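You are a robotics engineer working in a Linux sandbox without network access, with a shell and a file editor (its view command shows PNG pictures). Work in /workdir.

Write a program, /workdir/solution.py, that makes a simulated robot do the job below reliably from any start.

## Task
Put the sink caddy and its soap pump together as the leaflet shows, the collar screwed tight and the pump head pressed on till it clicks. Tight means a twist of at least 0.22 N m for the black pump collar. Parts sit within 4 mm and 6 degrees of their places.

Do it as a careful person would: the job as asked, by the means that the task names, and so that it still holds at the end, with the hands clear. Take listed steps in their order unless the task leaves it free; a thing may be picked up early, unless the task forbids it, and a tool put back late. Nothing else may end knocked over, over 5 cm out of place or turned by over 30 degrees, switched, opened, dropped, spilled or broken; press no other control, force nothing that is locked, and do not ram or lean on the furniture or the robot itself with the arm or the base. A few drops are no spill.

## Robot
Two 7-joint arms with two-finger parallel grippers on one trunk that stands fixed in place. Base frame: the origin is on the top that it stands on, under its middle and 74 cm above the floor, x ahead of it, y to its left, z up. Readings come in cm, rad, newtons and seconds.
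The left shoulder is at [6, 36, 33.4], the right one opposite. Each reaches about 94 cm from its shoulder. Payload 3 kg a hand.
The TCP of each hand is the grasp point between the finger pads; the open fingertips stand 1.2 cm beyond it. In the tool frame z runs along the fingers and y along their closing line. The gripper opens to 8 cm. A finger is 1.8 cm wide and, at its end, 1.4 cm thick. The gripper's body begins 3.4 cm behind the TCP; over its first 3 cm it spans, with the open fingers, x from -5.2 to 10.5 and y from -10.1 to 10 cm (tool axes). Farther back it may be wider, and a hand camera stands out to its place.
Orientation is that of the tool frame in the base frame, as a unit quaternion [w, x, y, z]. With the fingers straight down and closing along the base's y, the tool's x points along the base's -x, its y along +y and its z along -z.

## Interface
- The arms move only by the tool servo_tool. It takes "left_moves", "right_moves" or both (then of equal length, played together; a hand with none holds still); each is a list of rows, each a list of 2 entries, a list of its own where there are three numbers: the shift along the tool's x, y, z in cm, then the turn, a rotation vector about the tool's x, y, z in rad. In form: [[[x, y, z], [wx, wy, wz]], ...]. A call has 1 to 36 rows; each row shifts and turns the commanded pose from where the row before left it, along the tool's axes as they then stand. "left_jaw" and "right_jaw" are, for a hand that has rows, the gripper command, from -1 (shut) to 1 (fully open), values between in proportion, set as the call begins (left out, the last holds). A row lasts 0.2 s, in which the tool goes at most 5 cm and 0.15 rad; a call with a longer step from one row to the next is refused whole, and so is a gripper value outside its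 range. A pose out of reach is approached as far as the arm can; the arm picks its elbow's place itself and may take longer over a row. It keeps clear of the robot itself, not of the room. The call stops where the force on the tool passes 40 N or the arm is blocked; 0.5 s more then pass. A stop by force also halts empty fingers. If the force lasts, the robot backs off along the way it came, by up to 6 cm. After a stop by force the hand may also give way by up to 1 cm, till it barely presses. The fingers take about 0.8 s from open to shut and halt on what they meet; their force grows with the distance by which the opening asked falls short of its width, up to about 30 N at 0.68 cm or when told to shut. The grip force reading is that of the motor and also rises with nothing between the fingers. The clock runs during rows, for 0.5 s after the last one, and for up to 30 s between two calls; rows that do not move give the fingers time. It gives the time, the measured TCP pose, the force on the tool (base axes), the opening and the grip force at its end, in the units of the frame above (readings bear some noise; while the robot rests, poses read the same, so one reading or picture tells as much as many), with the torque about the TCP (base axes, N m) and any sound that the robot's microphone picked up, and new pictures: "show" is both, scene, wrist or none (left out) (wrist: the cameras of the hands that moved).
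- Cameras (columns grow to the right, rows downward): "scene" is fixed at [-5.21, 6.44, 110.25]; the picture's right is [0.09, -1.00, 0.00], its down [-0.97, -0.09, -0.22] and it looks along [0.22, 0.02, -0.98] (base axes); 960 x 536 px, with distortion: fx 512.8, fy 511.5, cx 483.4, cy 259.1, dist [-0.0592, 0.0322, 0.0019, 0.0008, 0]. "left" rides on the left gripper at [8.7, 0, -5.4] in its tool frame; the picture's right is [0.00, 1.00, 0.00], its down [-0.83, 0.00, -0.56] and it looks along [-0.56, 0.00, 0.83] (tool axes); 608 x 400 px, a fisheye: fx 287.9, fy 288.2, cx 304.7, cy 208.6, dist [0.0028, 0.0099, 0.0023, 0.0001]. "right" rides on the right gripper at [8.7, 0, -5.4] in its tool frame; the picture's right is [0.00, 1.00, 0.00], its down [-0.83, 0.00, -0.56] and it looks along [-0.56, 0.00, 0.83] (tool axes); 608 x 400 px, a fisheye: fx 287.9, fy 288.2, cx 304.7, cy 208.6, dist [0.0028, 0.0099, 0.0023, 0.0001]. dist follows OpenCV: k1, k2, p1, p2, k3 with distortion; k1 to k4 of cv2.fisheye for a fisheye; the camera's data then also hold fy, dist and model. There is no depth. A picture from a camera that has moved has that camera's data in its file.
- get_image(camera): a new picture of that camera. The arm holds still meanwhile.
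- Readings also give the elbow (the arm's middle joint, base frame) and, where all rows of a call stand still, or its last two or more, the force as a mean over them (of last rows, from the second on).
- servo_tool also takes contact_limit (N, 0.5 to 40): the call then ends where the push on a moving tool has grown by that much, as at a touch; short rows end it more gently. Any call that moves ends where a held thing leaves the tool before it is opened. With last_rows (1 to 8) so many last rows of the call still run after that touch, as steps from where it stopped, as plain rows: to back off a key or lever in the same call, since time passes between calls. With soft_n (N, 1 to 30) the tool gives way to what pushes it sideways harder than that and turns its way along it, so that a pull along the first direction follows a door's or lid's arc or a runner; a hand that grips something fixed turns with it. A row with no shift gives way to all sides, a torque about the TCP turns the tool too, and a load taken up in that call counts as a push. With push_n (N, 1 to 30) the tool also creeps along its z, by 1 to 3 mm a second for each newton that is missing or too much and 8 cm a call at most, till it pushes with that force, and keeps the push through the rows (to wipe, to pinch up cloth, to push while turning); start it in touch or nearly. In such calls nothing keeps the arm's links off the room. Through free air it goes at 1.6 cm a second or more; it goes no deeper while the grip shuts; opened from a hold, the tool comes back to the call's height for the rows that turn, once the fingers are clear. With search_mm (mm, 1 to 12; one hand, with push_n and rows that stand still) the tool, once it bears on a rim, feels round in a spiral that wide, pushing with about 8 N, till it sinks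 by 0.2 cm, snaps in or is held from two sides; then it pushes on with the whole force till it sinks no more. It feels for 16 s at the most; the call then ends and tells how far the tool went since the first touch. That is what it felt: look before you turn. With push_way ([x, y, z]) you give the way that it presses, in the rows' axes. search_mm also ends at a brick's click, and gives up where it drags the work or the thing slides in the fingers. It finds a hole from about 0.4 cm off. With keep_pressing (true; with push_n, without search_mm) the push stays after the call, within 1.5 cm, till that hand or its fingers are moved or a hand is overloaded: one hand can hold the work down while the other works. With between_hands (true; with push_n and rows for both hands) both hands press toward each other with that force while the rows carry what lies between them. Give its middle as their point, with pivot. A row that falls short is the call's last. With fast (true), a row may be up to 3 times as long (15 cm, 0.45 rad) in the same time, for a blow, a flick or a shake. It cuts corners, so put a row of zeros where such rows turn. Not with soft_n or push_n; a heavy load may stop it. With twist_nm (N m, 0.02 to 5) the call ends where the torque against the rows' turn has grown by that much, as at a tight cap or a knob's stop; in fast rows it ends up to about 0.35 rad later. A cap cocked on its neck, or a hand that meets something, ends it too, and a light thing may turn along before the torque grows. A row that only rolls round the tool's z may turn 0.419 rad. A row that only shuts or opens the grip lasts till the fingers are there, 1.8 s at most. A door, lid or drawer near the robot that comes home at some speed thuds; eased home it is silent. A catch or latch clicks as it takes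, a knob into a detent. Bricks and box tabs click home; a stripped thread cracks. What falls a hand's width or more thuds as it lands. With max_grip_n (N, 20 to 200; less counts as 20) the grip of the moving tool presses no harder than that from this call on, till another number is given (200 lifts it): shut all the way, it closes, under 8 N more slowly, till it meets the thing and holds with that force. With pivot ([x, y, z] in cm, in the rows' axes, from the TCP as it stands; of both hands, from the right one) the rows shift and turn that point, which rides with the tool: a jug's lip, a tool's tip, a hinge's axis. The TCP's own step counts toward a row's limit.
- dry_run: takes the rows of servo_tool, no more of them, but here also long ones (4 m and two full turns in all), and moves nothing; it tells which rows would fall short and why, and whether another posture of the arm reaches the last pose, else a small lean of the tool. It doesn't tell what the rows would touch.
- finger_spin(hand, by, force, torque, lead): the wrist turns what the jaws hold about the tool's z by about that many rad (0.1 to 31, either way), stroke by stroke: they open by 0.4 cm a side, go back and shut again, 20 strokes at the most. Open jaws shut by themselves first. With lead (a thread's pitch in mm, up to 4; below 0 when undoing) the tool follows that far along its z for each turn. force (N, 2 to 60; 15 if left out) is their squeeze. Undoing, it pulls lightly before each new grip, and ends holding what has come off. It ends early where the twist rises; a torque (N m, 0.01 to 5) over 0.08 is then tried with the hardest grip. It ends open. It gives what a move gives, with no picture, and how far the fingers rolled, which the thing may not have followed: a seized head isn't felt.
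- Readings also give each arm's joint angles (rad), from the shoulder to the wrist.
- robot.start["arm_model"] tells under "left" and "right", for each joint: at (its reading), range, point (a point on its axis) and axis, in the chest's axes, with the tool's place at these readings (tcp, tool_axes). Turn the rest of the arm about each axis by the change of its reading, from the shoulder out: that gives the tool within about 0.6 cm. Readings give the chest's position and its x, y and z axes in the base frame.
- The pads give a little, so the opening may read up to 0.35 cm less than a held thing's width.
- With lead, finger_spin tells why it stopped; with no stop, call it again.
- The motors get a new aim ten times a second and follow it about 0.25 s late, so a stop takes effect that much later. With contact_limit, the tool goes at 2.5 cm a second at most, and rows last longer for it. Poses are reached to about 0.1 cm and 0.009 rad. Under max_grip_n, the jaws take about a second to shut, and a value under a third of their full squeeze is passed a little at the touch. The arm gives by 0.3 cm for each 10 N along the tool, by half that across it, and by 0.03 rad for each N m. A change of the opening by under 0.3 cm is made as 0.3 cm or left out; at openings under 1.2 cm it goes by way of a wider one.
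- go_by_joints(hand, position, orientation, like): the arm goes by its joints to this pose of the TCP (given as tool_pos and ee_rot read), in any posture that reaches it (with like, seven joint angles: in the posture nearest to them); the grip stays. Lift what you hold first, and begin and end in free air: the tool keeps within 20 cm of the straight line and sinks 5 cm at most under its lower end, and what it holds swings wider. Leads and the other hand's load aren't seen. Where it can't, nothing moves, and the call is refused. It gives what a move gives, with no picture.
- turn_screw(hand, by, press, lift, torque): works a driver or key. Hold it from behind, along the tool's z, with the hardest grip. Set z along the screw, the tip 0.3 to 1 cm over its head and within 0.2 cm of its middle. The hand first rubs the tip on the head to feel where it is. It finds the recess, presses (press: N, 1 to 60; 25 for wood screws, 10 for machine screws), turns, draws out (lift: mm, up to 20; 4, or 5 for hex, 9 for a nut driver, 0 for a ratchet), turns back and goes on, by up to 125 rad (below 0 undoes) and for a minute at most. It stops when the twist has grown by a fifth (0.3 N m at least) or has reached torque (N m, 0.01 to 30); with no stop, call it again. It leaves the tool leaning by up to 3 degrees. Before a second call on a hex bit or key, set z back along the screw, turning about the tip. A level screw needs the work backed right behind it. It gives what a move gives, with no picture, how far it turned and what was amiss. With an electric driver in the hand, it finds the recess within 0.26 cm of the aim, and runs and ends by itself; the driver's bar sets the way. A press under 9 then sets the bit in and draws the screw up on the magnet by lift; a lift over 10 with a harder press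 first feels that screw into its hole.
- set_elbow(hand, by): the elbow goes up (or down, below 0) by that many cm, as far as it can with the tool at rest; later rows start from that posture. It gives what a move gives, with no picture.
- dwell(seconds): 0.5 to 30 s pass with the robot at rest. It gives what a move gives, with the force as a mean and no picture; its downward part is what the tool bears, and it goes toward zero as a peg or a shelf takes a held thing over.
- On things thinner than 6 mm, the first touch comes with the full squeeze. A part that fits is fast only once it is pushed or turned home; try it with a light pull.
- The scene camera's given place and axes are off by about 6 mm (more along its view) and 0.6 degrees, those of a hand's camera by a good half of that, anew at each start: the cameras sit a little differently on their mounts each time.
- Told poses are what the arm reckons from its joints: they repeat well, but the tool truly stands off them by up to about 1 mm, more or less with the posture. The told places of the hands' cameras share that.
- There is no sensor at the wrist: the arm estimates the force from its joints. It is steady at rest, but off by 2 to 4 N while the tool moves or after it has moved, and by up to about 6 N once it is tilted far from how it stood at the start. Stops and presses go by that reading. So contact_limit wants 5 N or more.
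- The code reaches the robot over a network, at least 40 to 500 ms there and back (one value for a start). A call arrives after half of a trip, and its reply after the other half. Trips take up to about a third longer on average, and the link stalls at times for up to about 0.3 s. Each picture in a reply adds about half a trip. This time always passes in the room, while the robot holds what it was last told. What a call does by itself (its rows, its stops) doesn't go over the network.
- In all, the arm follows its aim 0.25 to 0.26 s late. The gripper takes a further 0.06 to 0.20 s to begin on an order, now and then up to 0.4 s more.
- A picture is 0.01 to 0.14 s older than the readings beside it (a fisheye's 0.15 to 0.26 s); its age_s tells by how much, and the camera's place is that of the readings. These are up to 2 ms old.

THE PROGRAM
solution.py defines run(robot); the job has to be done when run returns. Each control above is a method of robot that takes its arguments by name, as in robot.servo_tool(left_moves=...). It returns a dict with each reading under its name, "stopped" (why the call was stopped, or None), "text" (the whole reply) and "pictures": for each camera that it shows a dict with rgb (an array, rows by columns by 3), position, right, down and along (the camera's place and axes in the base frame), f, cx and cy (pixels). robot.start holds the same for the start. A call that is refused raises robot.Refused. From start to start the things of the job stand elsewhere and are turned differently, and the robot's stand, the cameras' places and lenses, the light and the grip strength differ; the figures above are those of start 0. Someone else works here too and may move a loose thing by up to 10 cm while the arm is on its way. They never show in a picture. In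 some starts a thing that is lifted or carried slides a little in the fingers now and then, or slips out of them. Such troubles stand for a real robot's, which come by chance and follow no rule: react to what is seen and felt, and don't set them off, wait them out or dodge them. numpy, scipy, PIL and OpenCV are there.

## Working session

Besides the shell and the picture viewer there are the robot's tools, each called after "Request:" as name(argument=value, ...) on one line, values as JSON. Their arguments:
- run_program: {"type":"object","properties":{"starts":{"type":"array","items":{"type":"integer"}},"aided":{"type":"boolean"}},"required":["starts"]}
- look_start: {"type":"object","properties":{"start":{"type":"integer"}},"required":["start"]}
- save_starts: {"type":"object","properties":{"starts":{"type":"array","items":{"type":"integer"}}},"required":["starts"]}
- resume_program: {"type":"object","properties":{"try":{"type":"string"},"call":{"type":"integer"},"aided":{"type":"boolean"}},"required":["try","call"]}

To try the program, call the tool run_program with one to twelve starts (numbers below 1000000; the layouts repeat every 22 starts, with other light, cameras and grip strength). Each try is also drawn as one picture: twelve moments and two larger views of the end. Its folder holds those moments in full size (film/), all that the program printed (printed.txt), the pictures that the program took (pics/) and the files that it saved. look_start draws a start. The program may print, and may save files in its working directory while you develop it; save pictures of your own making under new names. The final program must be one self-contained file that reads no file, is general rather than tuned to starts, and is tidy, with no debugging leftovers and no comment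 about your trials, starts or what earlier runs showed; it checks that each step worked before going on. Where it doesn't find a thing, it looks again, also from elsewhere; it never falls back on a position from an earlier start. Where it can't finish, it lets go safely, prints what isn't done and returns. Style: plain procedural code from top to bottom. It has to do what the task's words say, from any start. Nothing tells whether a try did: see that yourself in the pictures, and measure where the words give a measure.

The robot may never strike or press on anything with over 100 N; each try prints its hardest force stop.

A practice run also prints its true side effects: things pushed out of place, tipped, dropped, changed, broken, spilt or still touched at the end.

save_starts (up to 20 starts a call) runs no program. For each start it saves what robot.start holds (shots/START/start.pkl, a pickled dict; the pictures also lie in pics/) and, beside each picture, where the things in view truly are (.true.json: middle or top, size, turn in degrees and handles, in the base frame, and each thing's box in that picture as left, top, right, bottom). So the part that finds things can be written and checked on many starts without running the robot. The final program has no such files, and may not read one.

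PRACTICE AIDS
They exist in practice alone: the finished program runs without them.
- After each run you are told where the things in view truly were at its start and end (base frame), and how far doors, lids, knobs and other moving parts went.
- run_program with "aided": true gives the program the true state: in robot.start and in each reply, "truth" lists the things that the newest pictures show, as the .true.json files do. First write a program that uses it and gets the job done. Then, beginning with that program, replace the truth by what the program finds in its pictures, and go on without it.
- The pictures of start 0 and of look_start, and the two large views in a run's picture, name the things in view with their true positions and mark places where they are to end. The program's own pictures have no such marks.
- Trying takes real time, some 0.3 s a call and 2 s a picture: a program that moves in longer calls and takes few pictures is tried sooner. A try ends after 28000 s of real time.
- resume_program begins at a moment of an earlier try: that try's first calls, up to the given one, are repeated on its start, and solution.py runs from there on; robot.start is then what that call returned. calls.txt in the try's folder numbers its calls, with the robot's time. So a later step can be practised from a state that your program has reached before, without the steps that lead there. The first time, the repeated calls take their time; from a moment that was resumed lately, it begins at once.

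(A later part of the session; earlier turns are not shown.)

```bash
cd /workdir; cat src/65_watch* src/70_plan* src/75_stock*
```

```text
# ---------------------------------------------------------------- choosing where to look from

def imagined_view(hand, tool, joints):
    other = OTHER[hand]
    return variant(world.samples[hand], tools={hand: tool, other: tool_now(other)},
                   balls={hand: ball_places(hand, joints)[0], other: ball_places(other, joints_now(other))[0]},
                   boxes={hand: hand_boxes(8), other: hand_boxes(gap_now(other))})


def share_seen(view, point, things):
    """How much of a small cloud round the point these things and the robot leave in view."""
    toward = unit(camera_pose(view)[:3, 3] - point)
    return in_sight(point + toward * 1.5 + np.vstack([np.eye(3), -np.eye(3), [[0, 0, 0]]]) * 0.8, view, things).mean()


def watch(hand, point, cost_of, distances=(17, 21, 26, 32), ignore=(), others=None, content=1.8):
    """Bring the hand's camera to see the point; cost_of rates rays from the camera to the point."""
    lens = world.mounts[hand] @ world.lenses[hand]
    blockers = [t for t in world.things.values() if t.name not in ignore]
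    tree = obstacles()
    rays = np.array([turn([-down * DEG, side * DEG, 0])[:3, 2] for side in (0, -30, 30) for down in (0, -18, 18)])
    spots = moved(lens, (rays[:, None] * np.array(distances)[:, None]).reshape(-1, 3))
    tools = [shift(point) @ fingers_down(yaw * DEG, pitch * DEG) @ shift(-spot)
             for yaw in range(0, 360, 15) for pitch in range(-45, 46, 15) for spot in spots]
    tools = np.array([tool_now(hand)] + tools)
    cameras = tools @ lens
    rays = point - cameras[:, :3, 3]
    costs = (cost_of(unit(rays)) + np.linalg.norm(rays, axis=1) / 7 + 1.5 * angle_between(rays, cameras[:, :3, 2]) ** 2
             + 0.5 * lean_cost(tools) + 2 * ramp(tools[:, 2, 3], 12, 4) + shun(hand, tools))
    others = joints_now(OTHER[hand]) if others is None else others
    set_jaws(hand, 8)
    if costs[0] < costs.min() + content and share_seen(imagined_view(hand, tools[0], joints_now(hand)), point, blockers) > 0.8:
        if arms_apart(hand, ball_places(hand, joints_now(hand)), others)[0] > 0:
            return
    order = 1 + np.argsort(costs[1:] + world.random.random(len(costs) - 1) * 0.6)[:1500]
    theirs = ball_places(OTHER[hand], others).reshape(-1, 3)
    order = order[cdist(tools[order, :3, 3] - tools[order, :3, 2] * 7, theirs).min(axis=1) > 12]
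    best = Record(cost=np.inf)
    for batch in np.array_split(order, max(1, len(order) // 60)):
        if len(batch) == 0 or costs[batch].min() + 1.0 > best.cost:
            break
        batch = batch[hand_room(tools[batch], 8, tree) > 2]
        if len(batch) == 0:
            continue
        routes, extra = postures(hand, tools[batch, None], tree, others)
        for k in np.argsort(extra + costs[batch]):
            cost = extra[k] + costs[batch[k]]
            if cost < best.cost:
                cost += 8 * (1 - share_seen(imagined_view(hand, tools[batch[k]], routes[k, 0]), point, blockers))
            if cost < best.cost:
                best = Record(cost=cost, tool=tools[batch[k]], joints=routes[k, 0])
    if not np.isfinite(best.cost):
        raise Trouble(f'the {hand} camera finds no place to look from')
    note('watch', hand, best.cost, best.tool[:3, 3], best.joints)  # DEV
    travel(hand, best.tool, best.joints)


def glance(hand, point, cost_of, **options):
    """A list with the view of the point, or an empty one if the camera can't get there."""
    for _ in range(2):
        try:
            watch(hand, point, cost_of, **options)
            return [take_view(hand)]
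        except Trouble as trouble:
            note('no glance:', trouble)  # DEV
            if 'stopped' in str(trouble):
                raise
    return []


def from_bearing(bearing, slope):
    """A cost for rays that do not run toward this bearing and downward by this slope."""
    wanted = moved(turn(Z * bearing * DEG) @ turn(Y * slope * DEG), X)
    return lambda rays: 10 * angle_between(rays, wanted) ** 2


def from_afresh(views, point):
    """A cost for rays that run much like those of these views."""
    before = [point - camera_pose(view)[:3, 3] for view in views]
    return lambda rays: 6 * (np.arcsin(-rays[:, 2]) - 0.95) ** 2 + sum(6 * np.exp(-(angle_between(rays, ray) / 0.7) ** 2) for ray in before)


def from_aside(ray, axis, slope=0.5):
    """A cost for rays that tell little more than this one does of a shift across the axis."""
    blind = unit(ray - axis * (ray @ axis))
    return lambda rays: 7 * (rays @ blind) ** 2 + 4 * (np.arcsin(-rays[:, 2]) - slope) ** 2


# ---------------------------------------------------------------- choosing grips

# For each kind: the turns about its axis that look alike, and its grips (bearing, width between the pads, heights).
HOLDS = {
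    'bottle': (4, [(0, 5.6, (8.2, 6.5, 5.0))]),
    'barrel': (24, [(0, 2.18, (11.55, 11.9))]),
    'ball': (24, [(0, 1.4, (0.85,))]),
    'spring': (24, [(0, 1.45, (2.05, 1.75))]),
    'plunger': (24, [(0, 0.9, (3.7, 3.1))]),
    'collar': (24, [(0, 3.75, (2.05, 1.6))]),
    'head': (1, [(bearing, 2.6, (1.3,)) for bearing in (0, 180, 20, -20, 160, 200, 38, -38, 142, 218)]),
    'post': (2, [(0, 1.4, (11.5,)), (90, 1.4, (11.5,))]),
    'rail': (24, [(0, 1.75, (19.45,))]),
    'cup': (24, [(0, 5.6, (3.4,))]),
    'grid': (2, [(90, 5.6, (1.2,))]),
    'brush': (24, [(0, 3.34, (6.4,))]),
    'stone': (2, [(90, 3.8, (1.6,))])}
BACK_OFF = 7.0


def alike(thing):
    """The turns after which the thing looks the same."""
    count, middle = HOLDS[thing.kind][0], thing.shape.middle
    turns = [turn(Z * 2 * np.pi * k / count) for k in range(count)]
    tips = {'ball': np.arange(-45, 46, 15) * DEG, 'spring': (0, np.pi), 'stone': (0, np.pi)}.get(thing.kind, (0,))
    return np.array([one @ turn_about(middle, Y * tip) for tip in tips for one in turns])


def grips(thing, tight):
    """Ways to hold the thing: the tool's pose in its axes, the width between the pads and a cost.

    For tight places the fingers open less, and the angles are drawn afresh from between the usual ones."""
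    found, round_thing = [], HOLDS[thing.kind][0] > 4 or thing.kind == 'head'
    for bearing, width, heights in HOLDS[thing.kind][1]:
        for rank, height in enumerate(heights):
            for pitch in (0, 0, 0)[:1 + 2 * tight] if thing.kind == 'ball' else range(-105, 106, 15):
                for across, deep in ((0, 0.5), (0, 0.85), (0.55, 0.85), (-0.55, 0.85)):
                    swing, tip = world.random.uniform(-7.5, 7.5, 2) * tight
                    pose = shift(Z * height) @ fingers_down((bearing + swing * round_thing) * DEG, (pitch + tip) * DEG) @ shift(-across, 0, -deep)
                    if box_room(moved(inverse(pose), thing.shape.cloud), width + 0.25) > 0:
                        found.append(Record(pose=pose, width=width, open=min(8, width + (0.8 if tight else 1.6)),
                                            cost=0.4 * rank + 1.2 * (deep - 0.5) + abs(across) + 0.2 * bool(bearing % 90)))
    return found


def lean_cost(tools):
    """Upright hands are the easiest to place."""
    return 1.1 * angle_between(tools[..., :3, 2], -Z) ** 2


def best_chain(hand, chains, costs, tree):
    """Of these chains of tool poses, the one that costs least with its arm's posture: number, joints and cost."""
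    order = np.argsort(costs)[:np.isfinite(costs).sum()][:16]
    if len(order) == 0:
        return Record(cost=np.inf)
    routes, extra = postures(hand, chains[order], tree, world.arms[OTHER[hand]].rest)
    extra += costs[order] + shun(hand, chains[order, 0])
    return Record(number=order[extra.argmin()], joints=routes[extra.argmin()], cost=extra.min(), chain=chains[order[extra.argmin()]])


def shun(hand, tools):
    """A cost for poses like those at which this hand has met trouble."""
    cost = np.zeros(len(tools))
    for other, tool in world.troubles:
        apart = np.linalg.norm(tools[:, :3, 3] - tool[:3, 3], axis=1) / 8 + np.linalg.norm(turn_of(tools @ inverse(tool)), axis=1) / 0.6
        cost += 4 * np.exp(-apart ** 2) * (other == hand)
    return cost


def chain_costs(chains, gap, scene):
    """What it costs the hand to pass these chains of poses; the second of each is the tightest."""
    costs = lean_cost(chains[:, 1])
    for k in (1, 0, *range(2, chains.shape[1])):
        free = np.flatnonzero(np.isfinite(costs))
        if len(free):
            costs[free[hand_room(chains[free, k], gap, scene.all) < (0.07 if k == 1 else 0.3)]] = np.inf
    for k in np.flatnonzero(np.isfinite(costs)):
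        costs[k] += 2.5 * np.exp(-box_room(moved(inverse(chains[k, 1]), scene.others.data), gap) / 0.6)
    return costs


def make_scene(skip, close=()):
    return Record(all=obstacles(skip), others=obstacles([*skip, *close], BOARD_TOP + 0.1))


def pick_options(thing, grip, scene):
    tools = thing.pose @ alike(thing) @ grip.pose
    lift = shift(Z * (7.5 if thing.kind == 'barrel' else 5))
    chains = np.stack([tools @ shift(-Z * BACK_OFF), tools, lift @ tools, tools @ shift(-Z * 2.5)], axis=1)
    return chains, chain_costs(chains, grip.open, scene)


def place_options(thing, grip, seat, scene):
    """The chains of tool poses that set the thing into the seat; it is let go early where the fingers need it."""
    poses = seat.pose @ alike(thing)
    for early in np.arange(0, seat.early + 0.01, 0.2):
        tools = shift(-seat.way * early) @ poses @ grip.pose
        chains = np.stack([shift(-seat.way * (seat.depth + 3)) @ poses @ grip.pose, tools, tools @ shift(-Z * BACK_OFF), tools @ shift(-Z * 2.5)], axis=1)
        costs = chain_costs(chains, min(8, grip.width + 1.0), scene) + early + 1.2 * (tools[:, :3, 0] @ Y) ** 2
        if np.isfinite(costs).any():
            break
    return chains, costs


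def make_seat(pose, depth, on=(), way=-Z, early=0.0):
    """Where a thing is to go: it comes along way, and is depth cm from its pose when it enters the things it is set on."""
    return Record(pose=pose, depth=depth, on=on, way=np.asarray(way, float), early=early)


def plan_move(thing, seat, hands, tries=3, tight=False):
    """The best hand and grip to take the thing to the seat (None: there is none); the first hand is preferred."""
    there, here = make_scene([thing.name], seat.on), make_scene([thing.name])
    turns, options = alike(thing), []
    for grip in grips(thing, tight):
        least = lean_cost(thing.pose @ turns @ grip.pose).min() + lean_cost(seat.pose @ turns @ grip.pose).min()
        options.append((grip.cost + least, len(options), grip))
    best = None
    for least, _, grip in sorted(options):
        if best and 1.5 * least + 1.2 > best.cost or least > 7:
            break
        pick_chains, pick_costs = pick_options(thing, grip, here)
        if not np.isfinite(pick_costs.min()):
            continue
        place_chains, place_costs = place_options(thing, grip, seat, there)
        for rank, hand in enumerate(hands):
            cost = grip.cost + 2.0 * rank
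            if not cost + pick_costs.min() + place_costs.min() + 0.7 < (best.cost if best else np.inf):
                continue
            pick = best_chain(hand, pick_chains, pick_costs, here.all)
            place = best_chain(hand, place_chains, place_costs, there.all) if np.isfinite(pick.cost) else pick
            cost += pick.cost + place.cost
            if cost < (best.cost if best else np.inf):
                best = Record(hand=hand, grip=grip, cost=cost, pick=pick, turn=turns[pick.number], place=place)
    return best if best or tries == 1 else plan_move(thing, seat, hands, tries - 1, True)


# ---------------------------------------------------------------- keeping track of the things

PUMP = ('bottle', 'barrel', 'ball', 'spring', 'plunger', 'collar', 'head')
CADDY = ('post 1', 'post 2', 'rail', 'cup', 'grid', 'stone', 'brush')
CLEAREST_FIRST = ('barrel', 'post 1', 'post 2', 'rail', 'cup', 'grid', 'brush', 'stone', 'collar', 'spring', 'plunger', 'bottle', 'head', 'ball')
# What the left hand's camera looks at, from the base's middle (x, y, bearing, slope, distance); the right one mirrors it.
TOUR = ((-14, 31, 180, 78, 32), (-2, 38, 90, 55, 38), (10, 31, 0, 65, 34), (17, 18, -35, 55, 34),
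        (-8, 16, -120, 65, 32), (0, 0, -90, 55, 28), (0, 0, 0, 75, 28), (0, 0, 70, 60, 28))
STEADY = [0.04] * 3 + [0.001] * 3
UNSURE = [0.12] * 3 + [0.002] * 3


def hands_for(spot):
    return HANDS if spot[1] > 0 else HANDS[::-1]


def nudges(views, spread):
    return [loosen([view], 'nudge', np.zeros(3), spread) for view in views]


def rise(height):
    """Keep the hands above this height from now on."""
    for hand in HANDS:
        lowest = moved(tool_now(hand), box_corners(*hand_boxes(gap_now(hand))))[:, 2].min()
        way = [shift(Z * up) @ world.aims[hand] for up in np.linspace(0, height + 1 - lowest, 8)]
        if lowest < height and hand_room(way, gap_now(hand), around(hand))[1:].min() > 0.5:
            servo(hand, way[-1:], 2.0)
    world.floor = height


def survey():
    """Views of the whole table."""
    views = []
    for hand, side in zip(HANDS, (1, -1)):
        park(OTHER[hand])
        for x, y, bearing, slope, far in TOUR:
            views += glance(hand, world.origin + [x, side * y, 1], from_bearing(side * bearing, slope), distances=(far, far + 6), content=0)
    park(HANDS[1])
    return views


def look_round(name, spot, distances, count):
    """Views of the spot from different sides."""
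    views = []
    for hand in hands_for(spot):
        if not views and not held_by(hand):
            if not held_by(OTHER[hand]):
                park(OTHER[hand])
            for _ in range(count):
                views += glance(hand, spot, from_afresh(views, spot), distances=distances, ignore=[name], content=0)
    return views


def look_closely(thing):
    """The thing as it is found in views from near."""
    world.things[thing.name], world.floor = thing, world.lowest
    views = look_round(thing.name, middle_of(thing), tuple(max(far, 4 * thing.shape.radius) for far in (17, 21, 26)), 2)
    return search(thing.name, views, middle_of(thing), 1 + thing.shape.radius, thing.pose) if views else variant(thing, belief=0.0)


def find(name):
    """Look for a thing afresh, first round where it was and then all over the table; every find is looked at from near."""
    best = variant(world.things[name], belief=0.0)
    spot, world.decoys = middle_of(best) * [1, 1, 0], []
    for reach in (14, 60, 60):
        world.things.pop(name, None)
        rise(max(world.lowest, min(14, 2 * best.shape.radius + 2)))
        views = survey() if reach > 20 else look_round(name, spot + Z * 2, (28, 34), 3)
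        for _ in range(3 if views else 0):
            thing = search(name, views, world.origin if reach > 20 else spot, reach)
            if thing.belief < 0.15:
                break
            world.decoys.append((name, middle_of(thing)))
            decoys, world.decoys = world.decoys, []
            best = max(best, look_closely(thing), key=lambda find: find.belief)
            world.decoys = decoys
            if best.belief > (0.42 if reach < 20 else 0.32):
                world.things[name], world.decoys = best, []
                return best
    world.things[name], world.floor, world.decoys = variant(best, belief=0.0), world.lowest, []
    raise Trouble(f'the {name} is not to be found')


def find_base():
    """A first idea of where the base is: from the fixed camera or, failing that, from the hands'."""
    ahead = np.array([32.0, 0, 0])
    views = [take_view('scene')]
    for hand in (*HANDS, None):
        base = search('base', views, ahead, 30)
        if base.belief > 0.3:
            return base
        if hand:
            views = [view for view in views if view.hand] + glance(hand, ahead, from_bearing(0, 75), distances=(42, 48))
            park(hand)
    raise Trouble('the base is not to be found')


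def find_plates(views):
    """Find the base and the boards, and learn from them how the hands' cameras sit on their mounts."""
    things, support = world.things, {name: 0.0 for name in LEVELS}
    for _ in range(2):
        for name, side, reach in (('base', 0, 6), ('pump board', 30, 18), ('caddy board', -30, 18)):
            if support[name] < 0.55:
                things[name] = search(name, views, world.origin + Y * side, reach, things['base'].pose if name == 'base' else None)
        plates = [things[name] for name in LEVELS]
        loose = [loosen_thing(plate, [1, 1, 0.03, 0.001, 0.001, 0.03]) for plate in plates]
        loose += [loosen([world.mounts], hand, world.lenses[hand][:3, 3], [0.3] * 3 + [0.006] * 3) for hand in HANDS]
        adjust(plates, views, loose + nudges(views, STEADY), (8, 5, 3, 2))
        support = {plate.name: edge_support(plate, views)[0] for plate in plates}
        note('plates', *[(t.name, middle_of(t), round(support[t.name], 2), tr(t.name)) for t in plates])  # DEV
        if min(support.values()) > 0.55:
            return
    if min(support.values()) < 0.25:
        raise Trouble('the base and the boards are not clear to see')


def take_stock():
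    """Find everything."""
    things = world.things
    for hand in HANDS[::-1]:
        park(hand)
    things['base'] = find_base()
    world.origin, world.floor, world.lowest = things['base'].pose[:3, 3] * [1, 1, 0], 15.0, 15.0
    views = survey()
    find_plates(views)
    world.origin = things['base'].pose[:3, 3] * [1, 1, 0]
    leaflet, spot = make_thing('leaflet', np.eye(4)), world.origin + X * 30
    chosen = [view for side in (-15, 15) for view in best_views(views, spot + [-8, side, 3], 3)]
    prepare(leaflet, chosen)
    if match_at(leaflet, chosen, rest_poses(leaflet, spot), square(14, 0.5)) > 0.3:
        things['leaflet'] = leaflet
    note('leaflet', 'leaflet' in things, middle_of(leaflet), edge_support(leaflet, chosen), tr('leaflet'))  # DEV
    for name in CLEAREST_FIRST:
        things[name] = search(name, views, things[BOARDS[name in CADDY]].pose[:3, 3], 32)
    del views, chosen
    for name in CLEAREST_FIRST:
        if things[name].belief < 0.3:
            find(name)
    world.floor = world.lowest = 0.0


def follow_base(views):
    """The base is loose: find where it has slid to, with all that is built on it."""
    base = world.things['base']
    before, was = base.pose, edge_support(base, views)
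    adjust([base], views, [loosen_thing(base, [0.4, 0.4, 0.001, 0.0001, 0.0001, 0.02])] + nudges(views, STEADY), (10, 6, 4, 2.5, 1.5))
    support, length = edge_support(base, views)
    note('base', middle_of(base), turn_of(base.pose)[2] / DEG, was[0], support, length, tr('base'))  # DEV
    if support < 0.3 and length > 200:
        found = search('base', views, before[:3, 3], 12)
        world.things['base'], base.pose = base, found.pose if found.belief > 0.35 else before
    for name in world.built:
        world.things[name].pose = base.pose @ inverse(before) @ world.things[name].pose
```

```bash
cd /workdir; cat src/80_handle* src/85_places*
```

```text
# ---------------------------------------------------------------- picking up and setting in

def grip_of(thing):
    """How the thing is held now."""
    return Record(pose=inverse(thing.pose), width=thing.width)


def matched(thing, pose):
    """Of the poses in which the thing looks as it does in this one, the one that is turned least from how it is now."""
    now, count = pose_of(thing), HOLDS[thing.kind][0]
    if thing.kind == 'ball':
        return shift(moved(pose, thing.shape.middle) - middle_of(thing)) @ now
    if count <= 4:
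        return min(pose @ alike(thing), key=lambda other: np.linalg.norm(turn_of(other @ inverse(now))))
    pose = min(pose @ alike(thing)[::count], key=lambda other: angle_between(other[:3, 2], now[:3, 2]))
    now = turn(turn_between(now[:3, 2], pose[:3, 2])) @ now
    return shift((pose - now)[:3, 3]) @ now


def farthest(thing, one, other):
    """How far the thing's points are apart, at most, in two poses."""
    points = thing.shape.middle[None] if thing.kind == 'ball' else thing.rough.cloud
    return np.linalg.norm(moved(one, points) - moved(other, points), axis=1).max()


def onto(thing, pose):
    """The tool's pose that puts the held thing there."""
    return matched(thing, pose) @ inverse(thing.pose)


def confirm(thing, views):
    """Fit the thing in these views of it; it has to be about where it was thought to be."""
    prepare(thing, views)
    before, lean = thing.pose, 0.02
    spread = [0.4, 0.4, 0.06, lean, lean, 0.001 if HOLDS[thing.kind][0] > 4 and abs(thing.pose[2, 2]) > 0.7 else 0.1]
    adjust([thing], views, [loosen_thing(thing, spread)] + nudges(views, STEADY), (8, 5, 3, 2, 1.5))
    if thing.kind == 'post':
        find_hole(thing, views, 25)
    seen = belief(thing, views)
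    dev_fit('confirm', [thing], views, None, seen, thing.belief)  # DEV
    if seen < (0.12 if thing.kind == 'ball' else np.clip(0.55 * thing.belief, 0.2, 0.38)):
        thing.pose, thing.belief = before, 0.0
        raise Trouble(f'the {thing.name} is not where it was')
    if farthest(thing, thing.pose, before) > 1:
        raise Trouble(f'the {thing.name} lies differently')


def pick(thing, plan):
    """Take the thing as planned and lift it."""
    hand, grip, views = plan.hand, plan.grip, []
    thing.pose = thing.pose @ plan.turn
    make_way(hand, plan.pick.joints)
    set_jaws(hand, max(grip.open, gap_now(hand)))
    travel(hand, plan.pick.chain[0], plan.pick.joints[0])
    set_jaws(hand, grip.open)
    for back in (2.5, 0):
        views.append(take_view(hand))
        confirm(thing, views[-2:])
        glide(hand, [thing.pose @ grip.pose @ shift(-Z * back)], 0.8 if back else 0.4, contact_limit=9)
    set_jaws(hand, 0)
    note('gripped', thing.name, gap_now(hand), grip.width, force_now(hand))  # DEV
    if abs(gap_now(hand) - grip.width + 0.12) > 0.35:
        set_jaws(hand, grip.open)
        thing.belief = 0.0
        raise Trouble(f'the {thing.name} was not gripped')
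    off = inverse(tool_now(hand)) @ thing.pose @ grip.pose
    thing.pose = shift(off[:3, 3] * [1, 0, 1]) @ turn(turn_of(off) * Y) @ inverse(grip.pose)
    thing.hand, thing.width, thing.taken, thing.awkward = hand, gap_now(hand) + 0.12, thing.pose, False
    lift = plan.pick.chain[2] @ inverse(plan.pick.chain[1])
    glide(hand, [shift(Z * 1.0) @ world.aims[hand], lift @ world.aims[hand]])
    check_held(thing)


def check_held(thing):
    if gap_now(thing.hand) < thing.width - 0.6:
        raise Trouble(f'the {thing.name} slipped out')


def in_hand_spread(thing):
    return [0.1, 0.04, 0.1, 0.015, 0.06, 0.06 if thing.kind == 'head' else 0.015]


def possible_slides(thing):
    """Shifts after which the thing is still between the pads, but for those that the hand's camera could hardly see."""
    slides = square(1.8, 0.15)[:, [0, 2, 1]]
    points = moved(thing.taken, thing.shape.cloud)
    touching = points[np.abs(points[:, 1]) > thing.width / 2 - 0.15][:, ::2]
    ray = unit(world.lenses[thing.hand][:3, 3])
    possible = np.abs(slides @ ray) < 1.6 * np.abs(slides @ np.cross(ray, Y)) + 0.05
    if len(touching):
        possible &= cdist(-slides[:, ::2], touching - [0, 0.2], 'chebyshev').min(axis=1) < 0.8
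    return np.vstack([np.zeros(3), slides[possible]])


def find_in_hand(thing, views):
    """Find how the thing sits between the fingers, where it may have slid or turned since it was taken."""
    check_held(thing)
    tool, free, slides, tries = tool_now(thing.hand), variant(thing, hand=None), possible_slides(thing), []
    prepare(free, views)
    for angle in np.arange(-4, 5) * min(0.14, 0.7 / thing.shape.radius) if thing.kind != 'ball' else [0]:
        free.pose = tool @ turn(Y * angle) @ thing.taken
        scores = stroke_share(free, views, slides @ tool[:3, :3].T, with_neighbours([free]))
        scores *= (1 - 0.05 * np.linalg.norm(slides, axis=1) - 0.2 * abs(angle))
        tries.append((scores.max(), shift(slides[scores.argmax()]) @ turn(Y * angle) @ thing.taken))
    fits, starts = [], [thing.taken]
    for pose in [thing.pose] + [pose for _, pose in sorted(tries, key=lambda entry: -entry[0])[:2]]:
        if all(farthest(thing, pose, other) > 0.3 for other in starts):
            starts.append(pose)
    for thing.pose in starts:
        adjust([thing], views, [loosen_thing(thing, in_hand_spread(thing))], (5, 3, 2))
        fits.append((np.mean([edge_support(thing, [view])[0] for view in views]) - 0.08 * bool(fits), thing.pose))
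    note('in hand', thing.name, *[(round(s, 2), moved(p, thing.shape.middle) - moved(thing.taken, thing.shape.middle), round(turn_of(p @ inverse(thing.taken))[1] / DEG)) for s, p in fits])  # DEV
    thing.pose = max(fits, key=lambda entry: entry[0])[1]


def bring(thing, seat_of):
    """Carry the held thing to just before its seat; the arm's postures for setting it in are returned."""
    hand = thing.hand
    for there in (False, True):
        view = take_view(hand)
        find_in_hand(thing, [view])
        if there:
            follow_base([view])
        seat = seat_of(thing.name)
        chains, costs = place_options(thing, grip_of(thing), seat, make_scene([thing.name], seat.on))
        costs += 3 * there * np.linalg.norm(turn_of(chains[:, 0] @ inverse(tool_now(hand))), axis=1)
        place = best_chain(hand, chains, costs, around(hand))
        if not np.isfinite(place.cost):
            thing.awkward = True
            raise Trouble(f'the {thing.name} cannot be set in as it is held')
        make_way(hand, place.joints)
        if there and np.abs(place.joints[0] - joints_now(hand)).max() < 0.6 and np.abs(place.chain[0] - tool_now(hand)).max() < 2.5:
            glide(hand, [place.chain[0]], contact_limit=9)
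        else:
            travel(hand, place.chain[0], place.joints[0])
    return place.joints


def measure(thing, targets, point, views):
    """Fit the held thing and, round the point, the things that it is to go into; these move as one."""
    find_in_hand(thing, views)
    lean = {'post': 0.015, 'base': 0.0005}.get(targets[0].kind, 0.002)
    loose = [loosen(targets, 'pose', point, [0.1, 0.1, 0.02, lean, lean, 0.003]),
             *nudges([view for view in views if view.hand != thing.hand], UNSURE)]
    adjust(targets, views, loose, (10, 6), point)
    adjust([thing, *targets], views, loose + [loosen_thing(thing, in_hand_spread(thing))], (4, 3, 2, 1.5), point)
    dev_fit('both', [thing, *targets], views, point)  # DEV


def line_up(thing, seat_of, gate, postures):
    """Hold the thing just before the gate, in line with it as both hands' cameras see it."""
    hand, observer = thing.hand, OTHER[thing.hand]
    seat = seat_of(thing.name)
    glide(hand, [shift(-seat.way * (gate.depth + 1.1)) @ onto(thing, seat.pose)], 0.6, contact_limit=8)
    point = moved(seat.pose, Z * gate.height) - seat.way * gate.depth
    options = dict(ignore=[thing.name, *seat.on], others=postures)
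    views = []
    if thing.kind == 'rail':
        views += glance(observer, point, from_aside(X, seat.way, 0.9), content=0.5, **options)
    ray = unit(point - (camera_pose(views[0]) if views else tool_now(hand) @ world.lenses[hand])[:3, 3])
    aside = glance(observer, point, from_aside(ray, seat.way), **options)
    for _ in range(4):
        measure(thing, [world.things[name] for name in gate.targets], point, [take_view(hand), *views, *aside])
        seat = seat_of(thing.name)
        goal = shift(-seat.way * (gate.depth + 0.5)) @ onto(thing, seat.pose)
        miss = moved(goal @ thing.pose, Z * gate.height) - moved(pose_of(thing), Z * gate.height)
        note('miss', thing.name, miss)  # DEV
        glide(hand, [goal], 0.3, contact_limit=8)
        if np.linalg.norm(np.cross(miss, seat.way)) < gate.slack:
            return
        aside = [take_view(observer)] if aside else []
        views = []


def slide(thing, seat, depth, force=10):
    """Move the held thing on till it is depth cm from its seat, feeling for the hole if it meets a rim; False if it sticks.

    A collar that is nearly down may have caught its thread, and would take the bottle along if it were drawn back."""
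    hand = thing.hand
    tool = shift(-seat.way * depth) @ onto(thing, seat.pose)
    stop = servo(hand, [tool], 0.15 if np.linalg.norm((tool - tool_now(hand))[:3, 3]) < 5 else 0.3, contact_limit=7)
    short = (tool - tool_now(hand))[:3, 3] @ seat.way
    note('slid', thing.name, stop, 'short', short, force_now(hand), (tool_now(hand) - tool)[:3, 3])  # DEV
    check_held(thing)
    if short > (0.45 if thing.kind == 'collar' else 0.3) and seat.way[2] < -0.9:
        servo(hand, [], still=2, push_n=force, search_mm=4, push_way=(seat.way @ tool_now(hand)[:3, :3]).tolist())
        short = (tool - tool_now(hand))[:3, 3] @ seat.way
        note('searched', world.reply['stopped'], 'short', short, force_now(hand), (tool_now(hand) - tool)[:3, 3], dev_text())  # DEV
        check_held(thing)
    return short < (1.0 if thing.kind == 'collar' else 0.3)


def let_go(thing):
    hand = thing.hand
    thing.hand, thing.pose = None, pose_of(thing)
    set_jaws(hand, min(8, thing.width + 1.0))
    glide(hand, [world.aims[hand] @ shift(-Z * 2), world.aims[hand] @ shift(-Z * BACK_OFF)])


def recover():
    """After a trouble: note what has been lost, and draw empty hands back from things."""
    world.floor = world.lowest
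    for hand in HANDS:
        servo(hand, [], still=1)
        for thing in held_by(hand):
            if gap_now(hand) < thing.width - 0.6:
                thing.hand, thing.pose, thing.belief = None, pose_of(thing), 0.0
                set_jaws(hand, min(8, thing.width + 1))
        ways = [world.aims[hand], world.aims[hand] @ shift(-Z * 5), shift(Z * 5) @ world.aims[hand]]
        room = hand_room(ways, gap_now(hand), around(hand), load_of(hand))
        if not held_by(hand) and room[0] < 2 and room[1:].max() > room[0]:
            servo(hand, [ways[1 if room[1] > room[2] - 1 else 2]], 1.0, contact_limit=12)


# ---------------------------------------------------------------- where the leaflet wants the things

# For each thing: what it rests on and where, in the base's axes; how far above that it is let go, how deep it has then
# gone in, and how much sooner it may be let go.
PLACES = {
    'bottle': ('base', (D['bx'], D['by'], 0.63), 0, 1.77, 0.4),
    'barrel': ('bottle', (0, 0, 1.0), 0, 10.6, 0.8),
    'ball': ('barrel', (0, 0, 7.0), 4.8, 0, 0.4),
    'spring': ('barrel', (0, 0, 8.4), 2.3, 1.1, 0.6),
    'plunger': ('barrel', (0, 0, 10.6), 0, 1.2, 0.6),
    'collar': ('barrel', (0, 0, 9.4), 0.9, 4.6, 0.2),
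    'head': ('collar', (0, 0, 4.35), 0, 1.15, 0),
    'post 1': ('base', (D['sx'], D['sy1'], 0.4), 0, 2.0, 0.4),
    'post 2': ('base', (D['sx'], D['sy2'], 0.4), 0, 2.0, 0.4),
    'cup': ('base', (D['cx'], D['cy'], 1.1), 0, 1.3, 0.4),
    'grid': ('base', (D['gx'], D['gy'], 1.86), 0, 0.5, 0.2),
    'stone': ('base', (D['gx'], D['gy'], 3.2), 0, 0.5, 0.2),
    'brush': ('cup', (0, 0, 0.4), 0, 3.6, 0.6)}
RAIL_IN = 18.37
LAY_ROLL = 33 * DEG


def place_of(name):
    """The pose in which the thing is to end."""
    things = world.things
    if name == 'rail':
        far, near = (moved(things[post].pose, Z * D['oz']) for post in ('post 1', 'post 2'))
        return shift(near + unit(far - near) * (RAIL_IN - D['ow'])) @ turn(turn_between(Z, near - far))
    parent, offset = PLACES[name][:2]
    pose = things['base'].pose.copy()
    pose[:3, 3] = things[parent].pose[:3, 3] + pose[:3, :3] @ offset
    return pose


def seat_of(name):
    """Where and how the thing is let go. The rail leaves no room for an upright hand, so grid and stone are laid in aslant."""
    place = place_of(name)
    if name == 'rail':
        return make_seat(place, RAIL_IN, ['post 1', 'post 2'], -place[:3, 2])
    parent, _, lift, depth, early = PLACES[name]
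    if name in ('grid', 'stone'):
        half, back, up = (D['gw'], 0.65, 0.6) if name == 'grid' else (D['ew'], -0.65, -0.1)
        place = place @ shift(-half - back, 0, up) @ turn(-Y * LAY_ROLL) @ shift(half, 0, 0)
    return make_seat(shift(Z * lift) @ place, depth, [parent, 'grid'] if name in CADDY else [parent, *PUMP], early=early)


def setting_hands(name):
    """The hands that may set the thing in, the better one first; the rail's has to leave room for the other's camera."""
    return HANDS if name in PUMP else ('right',) if name == 'rail' else HANDS[::-1]


def gates_of(name):
    """The narrow places on the way in: how far from the seat, which height of the thing enters what, and the slack there."""
    if name == 'rail':
        return [Record(depth=depth, height=0, targets=[post], slack=0.15)
                for depth, post in ((RAIL_IN, 'post 2'), (RAIL_IN - D['sy1'] + D['sy2'], 'post 1'))]
    parent, _, _, depth, _ = PLACES[name]
    height = D['tz'] if name == 'barrel' else 0
    targets = [other for other in world.built if other in PUMP and other not in ('ball', 'spring')] if name in PUMP[1:] else [parent]
    return [Record(depth=depth - height, height=height, targets=targets, slack=0.25 if name in ('grid', 'stone', 'brush') else 0.12)]


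def misfit(thing):
    """How far the thing's middle is from its place, in the base's axes, and by what angle it is turned from it."""
    place = place_of(thing.name)
    offset = (middle_of(thing) - moved(place, thing.shape.middle)) @ world.things['base'].pose[:3, :3]
    return offset, np.linalg.norm(turn_of(matched(thing, place) @ inverse(pose_of(thing))))


def views_of(point, ignore):
    """A view of the point by each hand, from where it is if that will do."""
    views = []
    for hand in sorted(HANDS, key=lambda hand: np.linalg.norm(tool_now(hand)[:3, 3] - point)):
        views += glance(hand, point, from_afresh(views, point), ignore=ignore, content=6)
    return views


def fit_at_place(name, lifts=(0,)):
    """Look at the thing with both hands' cameras and fit it at its place, or as it was let go; returns its misfit."""
    thing = world.things[name]
    top = moved(place_of(name), thing.shape.middle) + Z * thing.shape.middle[2] * 0.8 * (name != 'rail')
    views = views_of(top, [name, *seat_of(name).on])
    follow_base(views)
    prepare(thing, views)
    starts = [shift(Z * lift) @ matched(thing, place_of(name)) for lift in lifts] + [thing.pose]
    fits, lean = [], min(0.05, 0.15 / thing.shape.radius)
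    for thing.pose in starts:
        adjust([thing], views, [loosen_thing(thing, [0.2, 0.2, 0.2, lean, lean, 0.06])] + nudges(views, STEADY), (5, 3, 2, 1.5))
        fits.append((belief(thing, views) * (0.9 if fits else 1), thing.pose))
    thing.belief, thing.pose = max(fits, key=lambda entry: entry[0])
    dev_fit('after', [thing], views, top, np.array([fit[0] for fit in fits]), *misfit(thing))  # DEV
    return misfit(thing) if thing.belief > 0.2 else (np.full(3, np.inf), np.inf)


def in_bore(name):
    """Whether the ball or the spring is seen deep in the barrel, from straight above."""
    thing, mouth = world.things[name], moved(world.things['barrel'].pose, Z * D['yz'])
    thing.pose = place_of(name)
    hand = min(HANDS, key=lambda hand: np.linalg.norm(tool_now(hand)[:3, 3] - mouth))
    views = glance(hand, mouth, lambda rays: 300 * angle_between(rays, -Z) ** 2, distances=(13, 15), ignore=PUMP, content=0)
    if views:
        prepare(thing, views)
        dev_fit('bore', [world.things['barrel']], views, mouth, belief(thing, views), world.heard, size=1.6)  # DEV
    return 'thud' not in world.heard


def in_place(name):
    """Whether the thing is seen to sit in its place; the collar need not be screwed down yet."""
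    if name in ('ball', 'spring'):
        return in_bore(name)
    offset, angle = fit_at_place(name, {'collar': (0.9, 0), 'head': (0, 0.8), 'grid': (0, 0.5)}.get(name, (0,)))
    for _ in range(3 if name in ('grid', 'stone') else 0):
        if -2 < offset[0] < 0.1 and abs(offset[1]) < 0.5 and angle < 0.3 and (offset[0] < -0.18 or offset[2] > 0.18 or angle > 3.5 * DEG):
            push_back(world.things[name], max(-offset[0], 0.1))
            offset, angle = fit_at_place(name)
    if name == 'collar':
        return np.linalg.norm(offset[:2]) < 0.4 and -0.3 < offset[2] < 1.9 and angle < 10 * DEG
    if name == 'head':
        return np.linalg.norm(offset[:2]) < 0.45 and -0.4 < offset[2] < 1.1 and angle < 0.6
    return np.linalg.norm(offset[:2]) < (0.32 if name == 'stone' else 0.45) and abs(offset[2]) < 0.35 and angle < 5 * DEG
```

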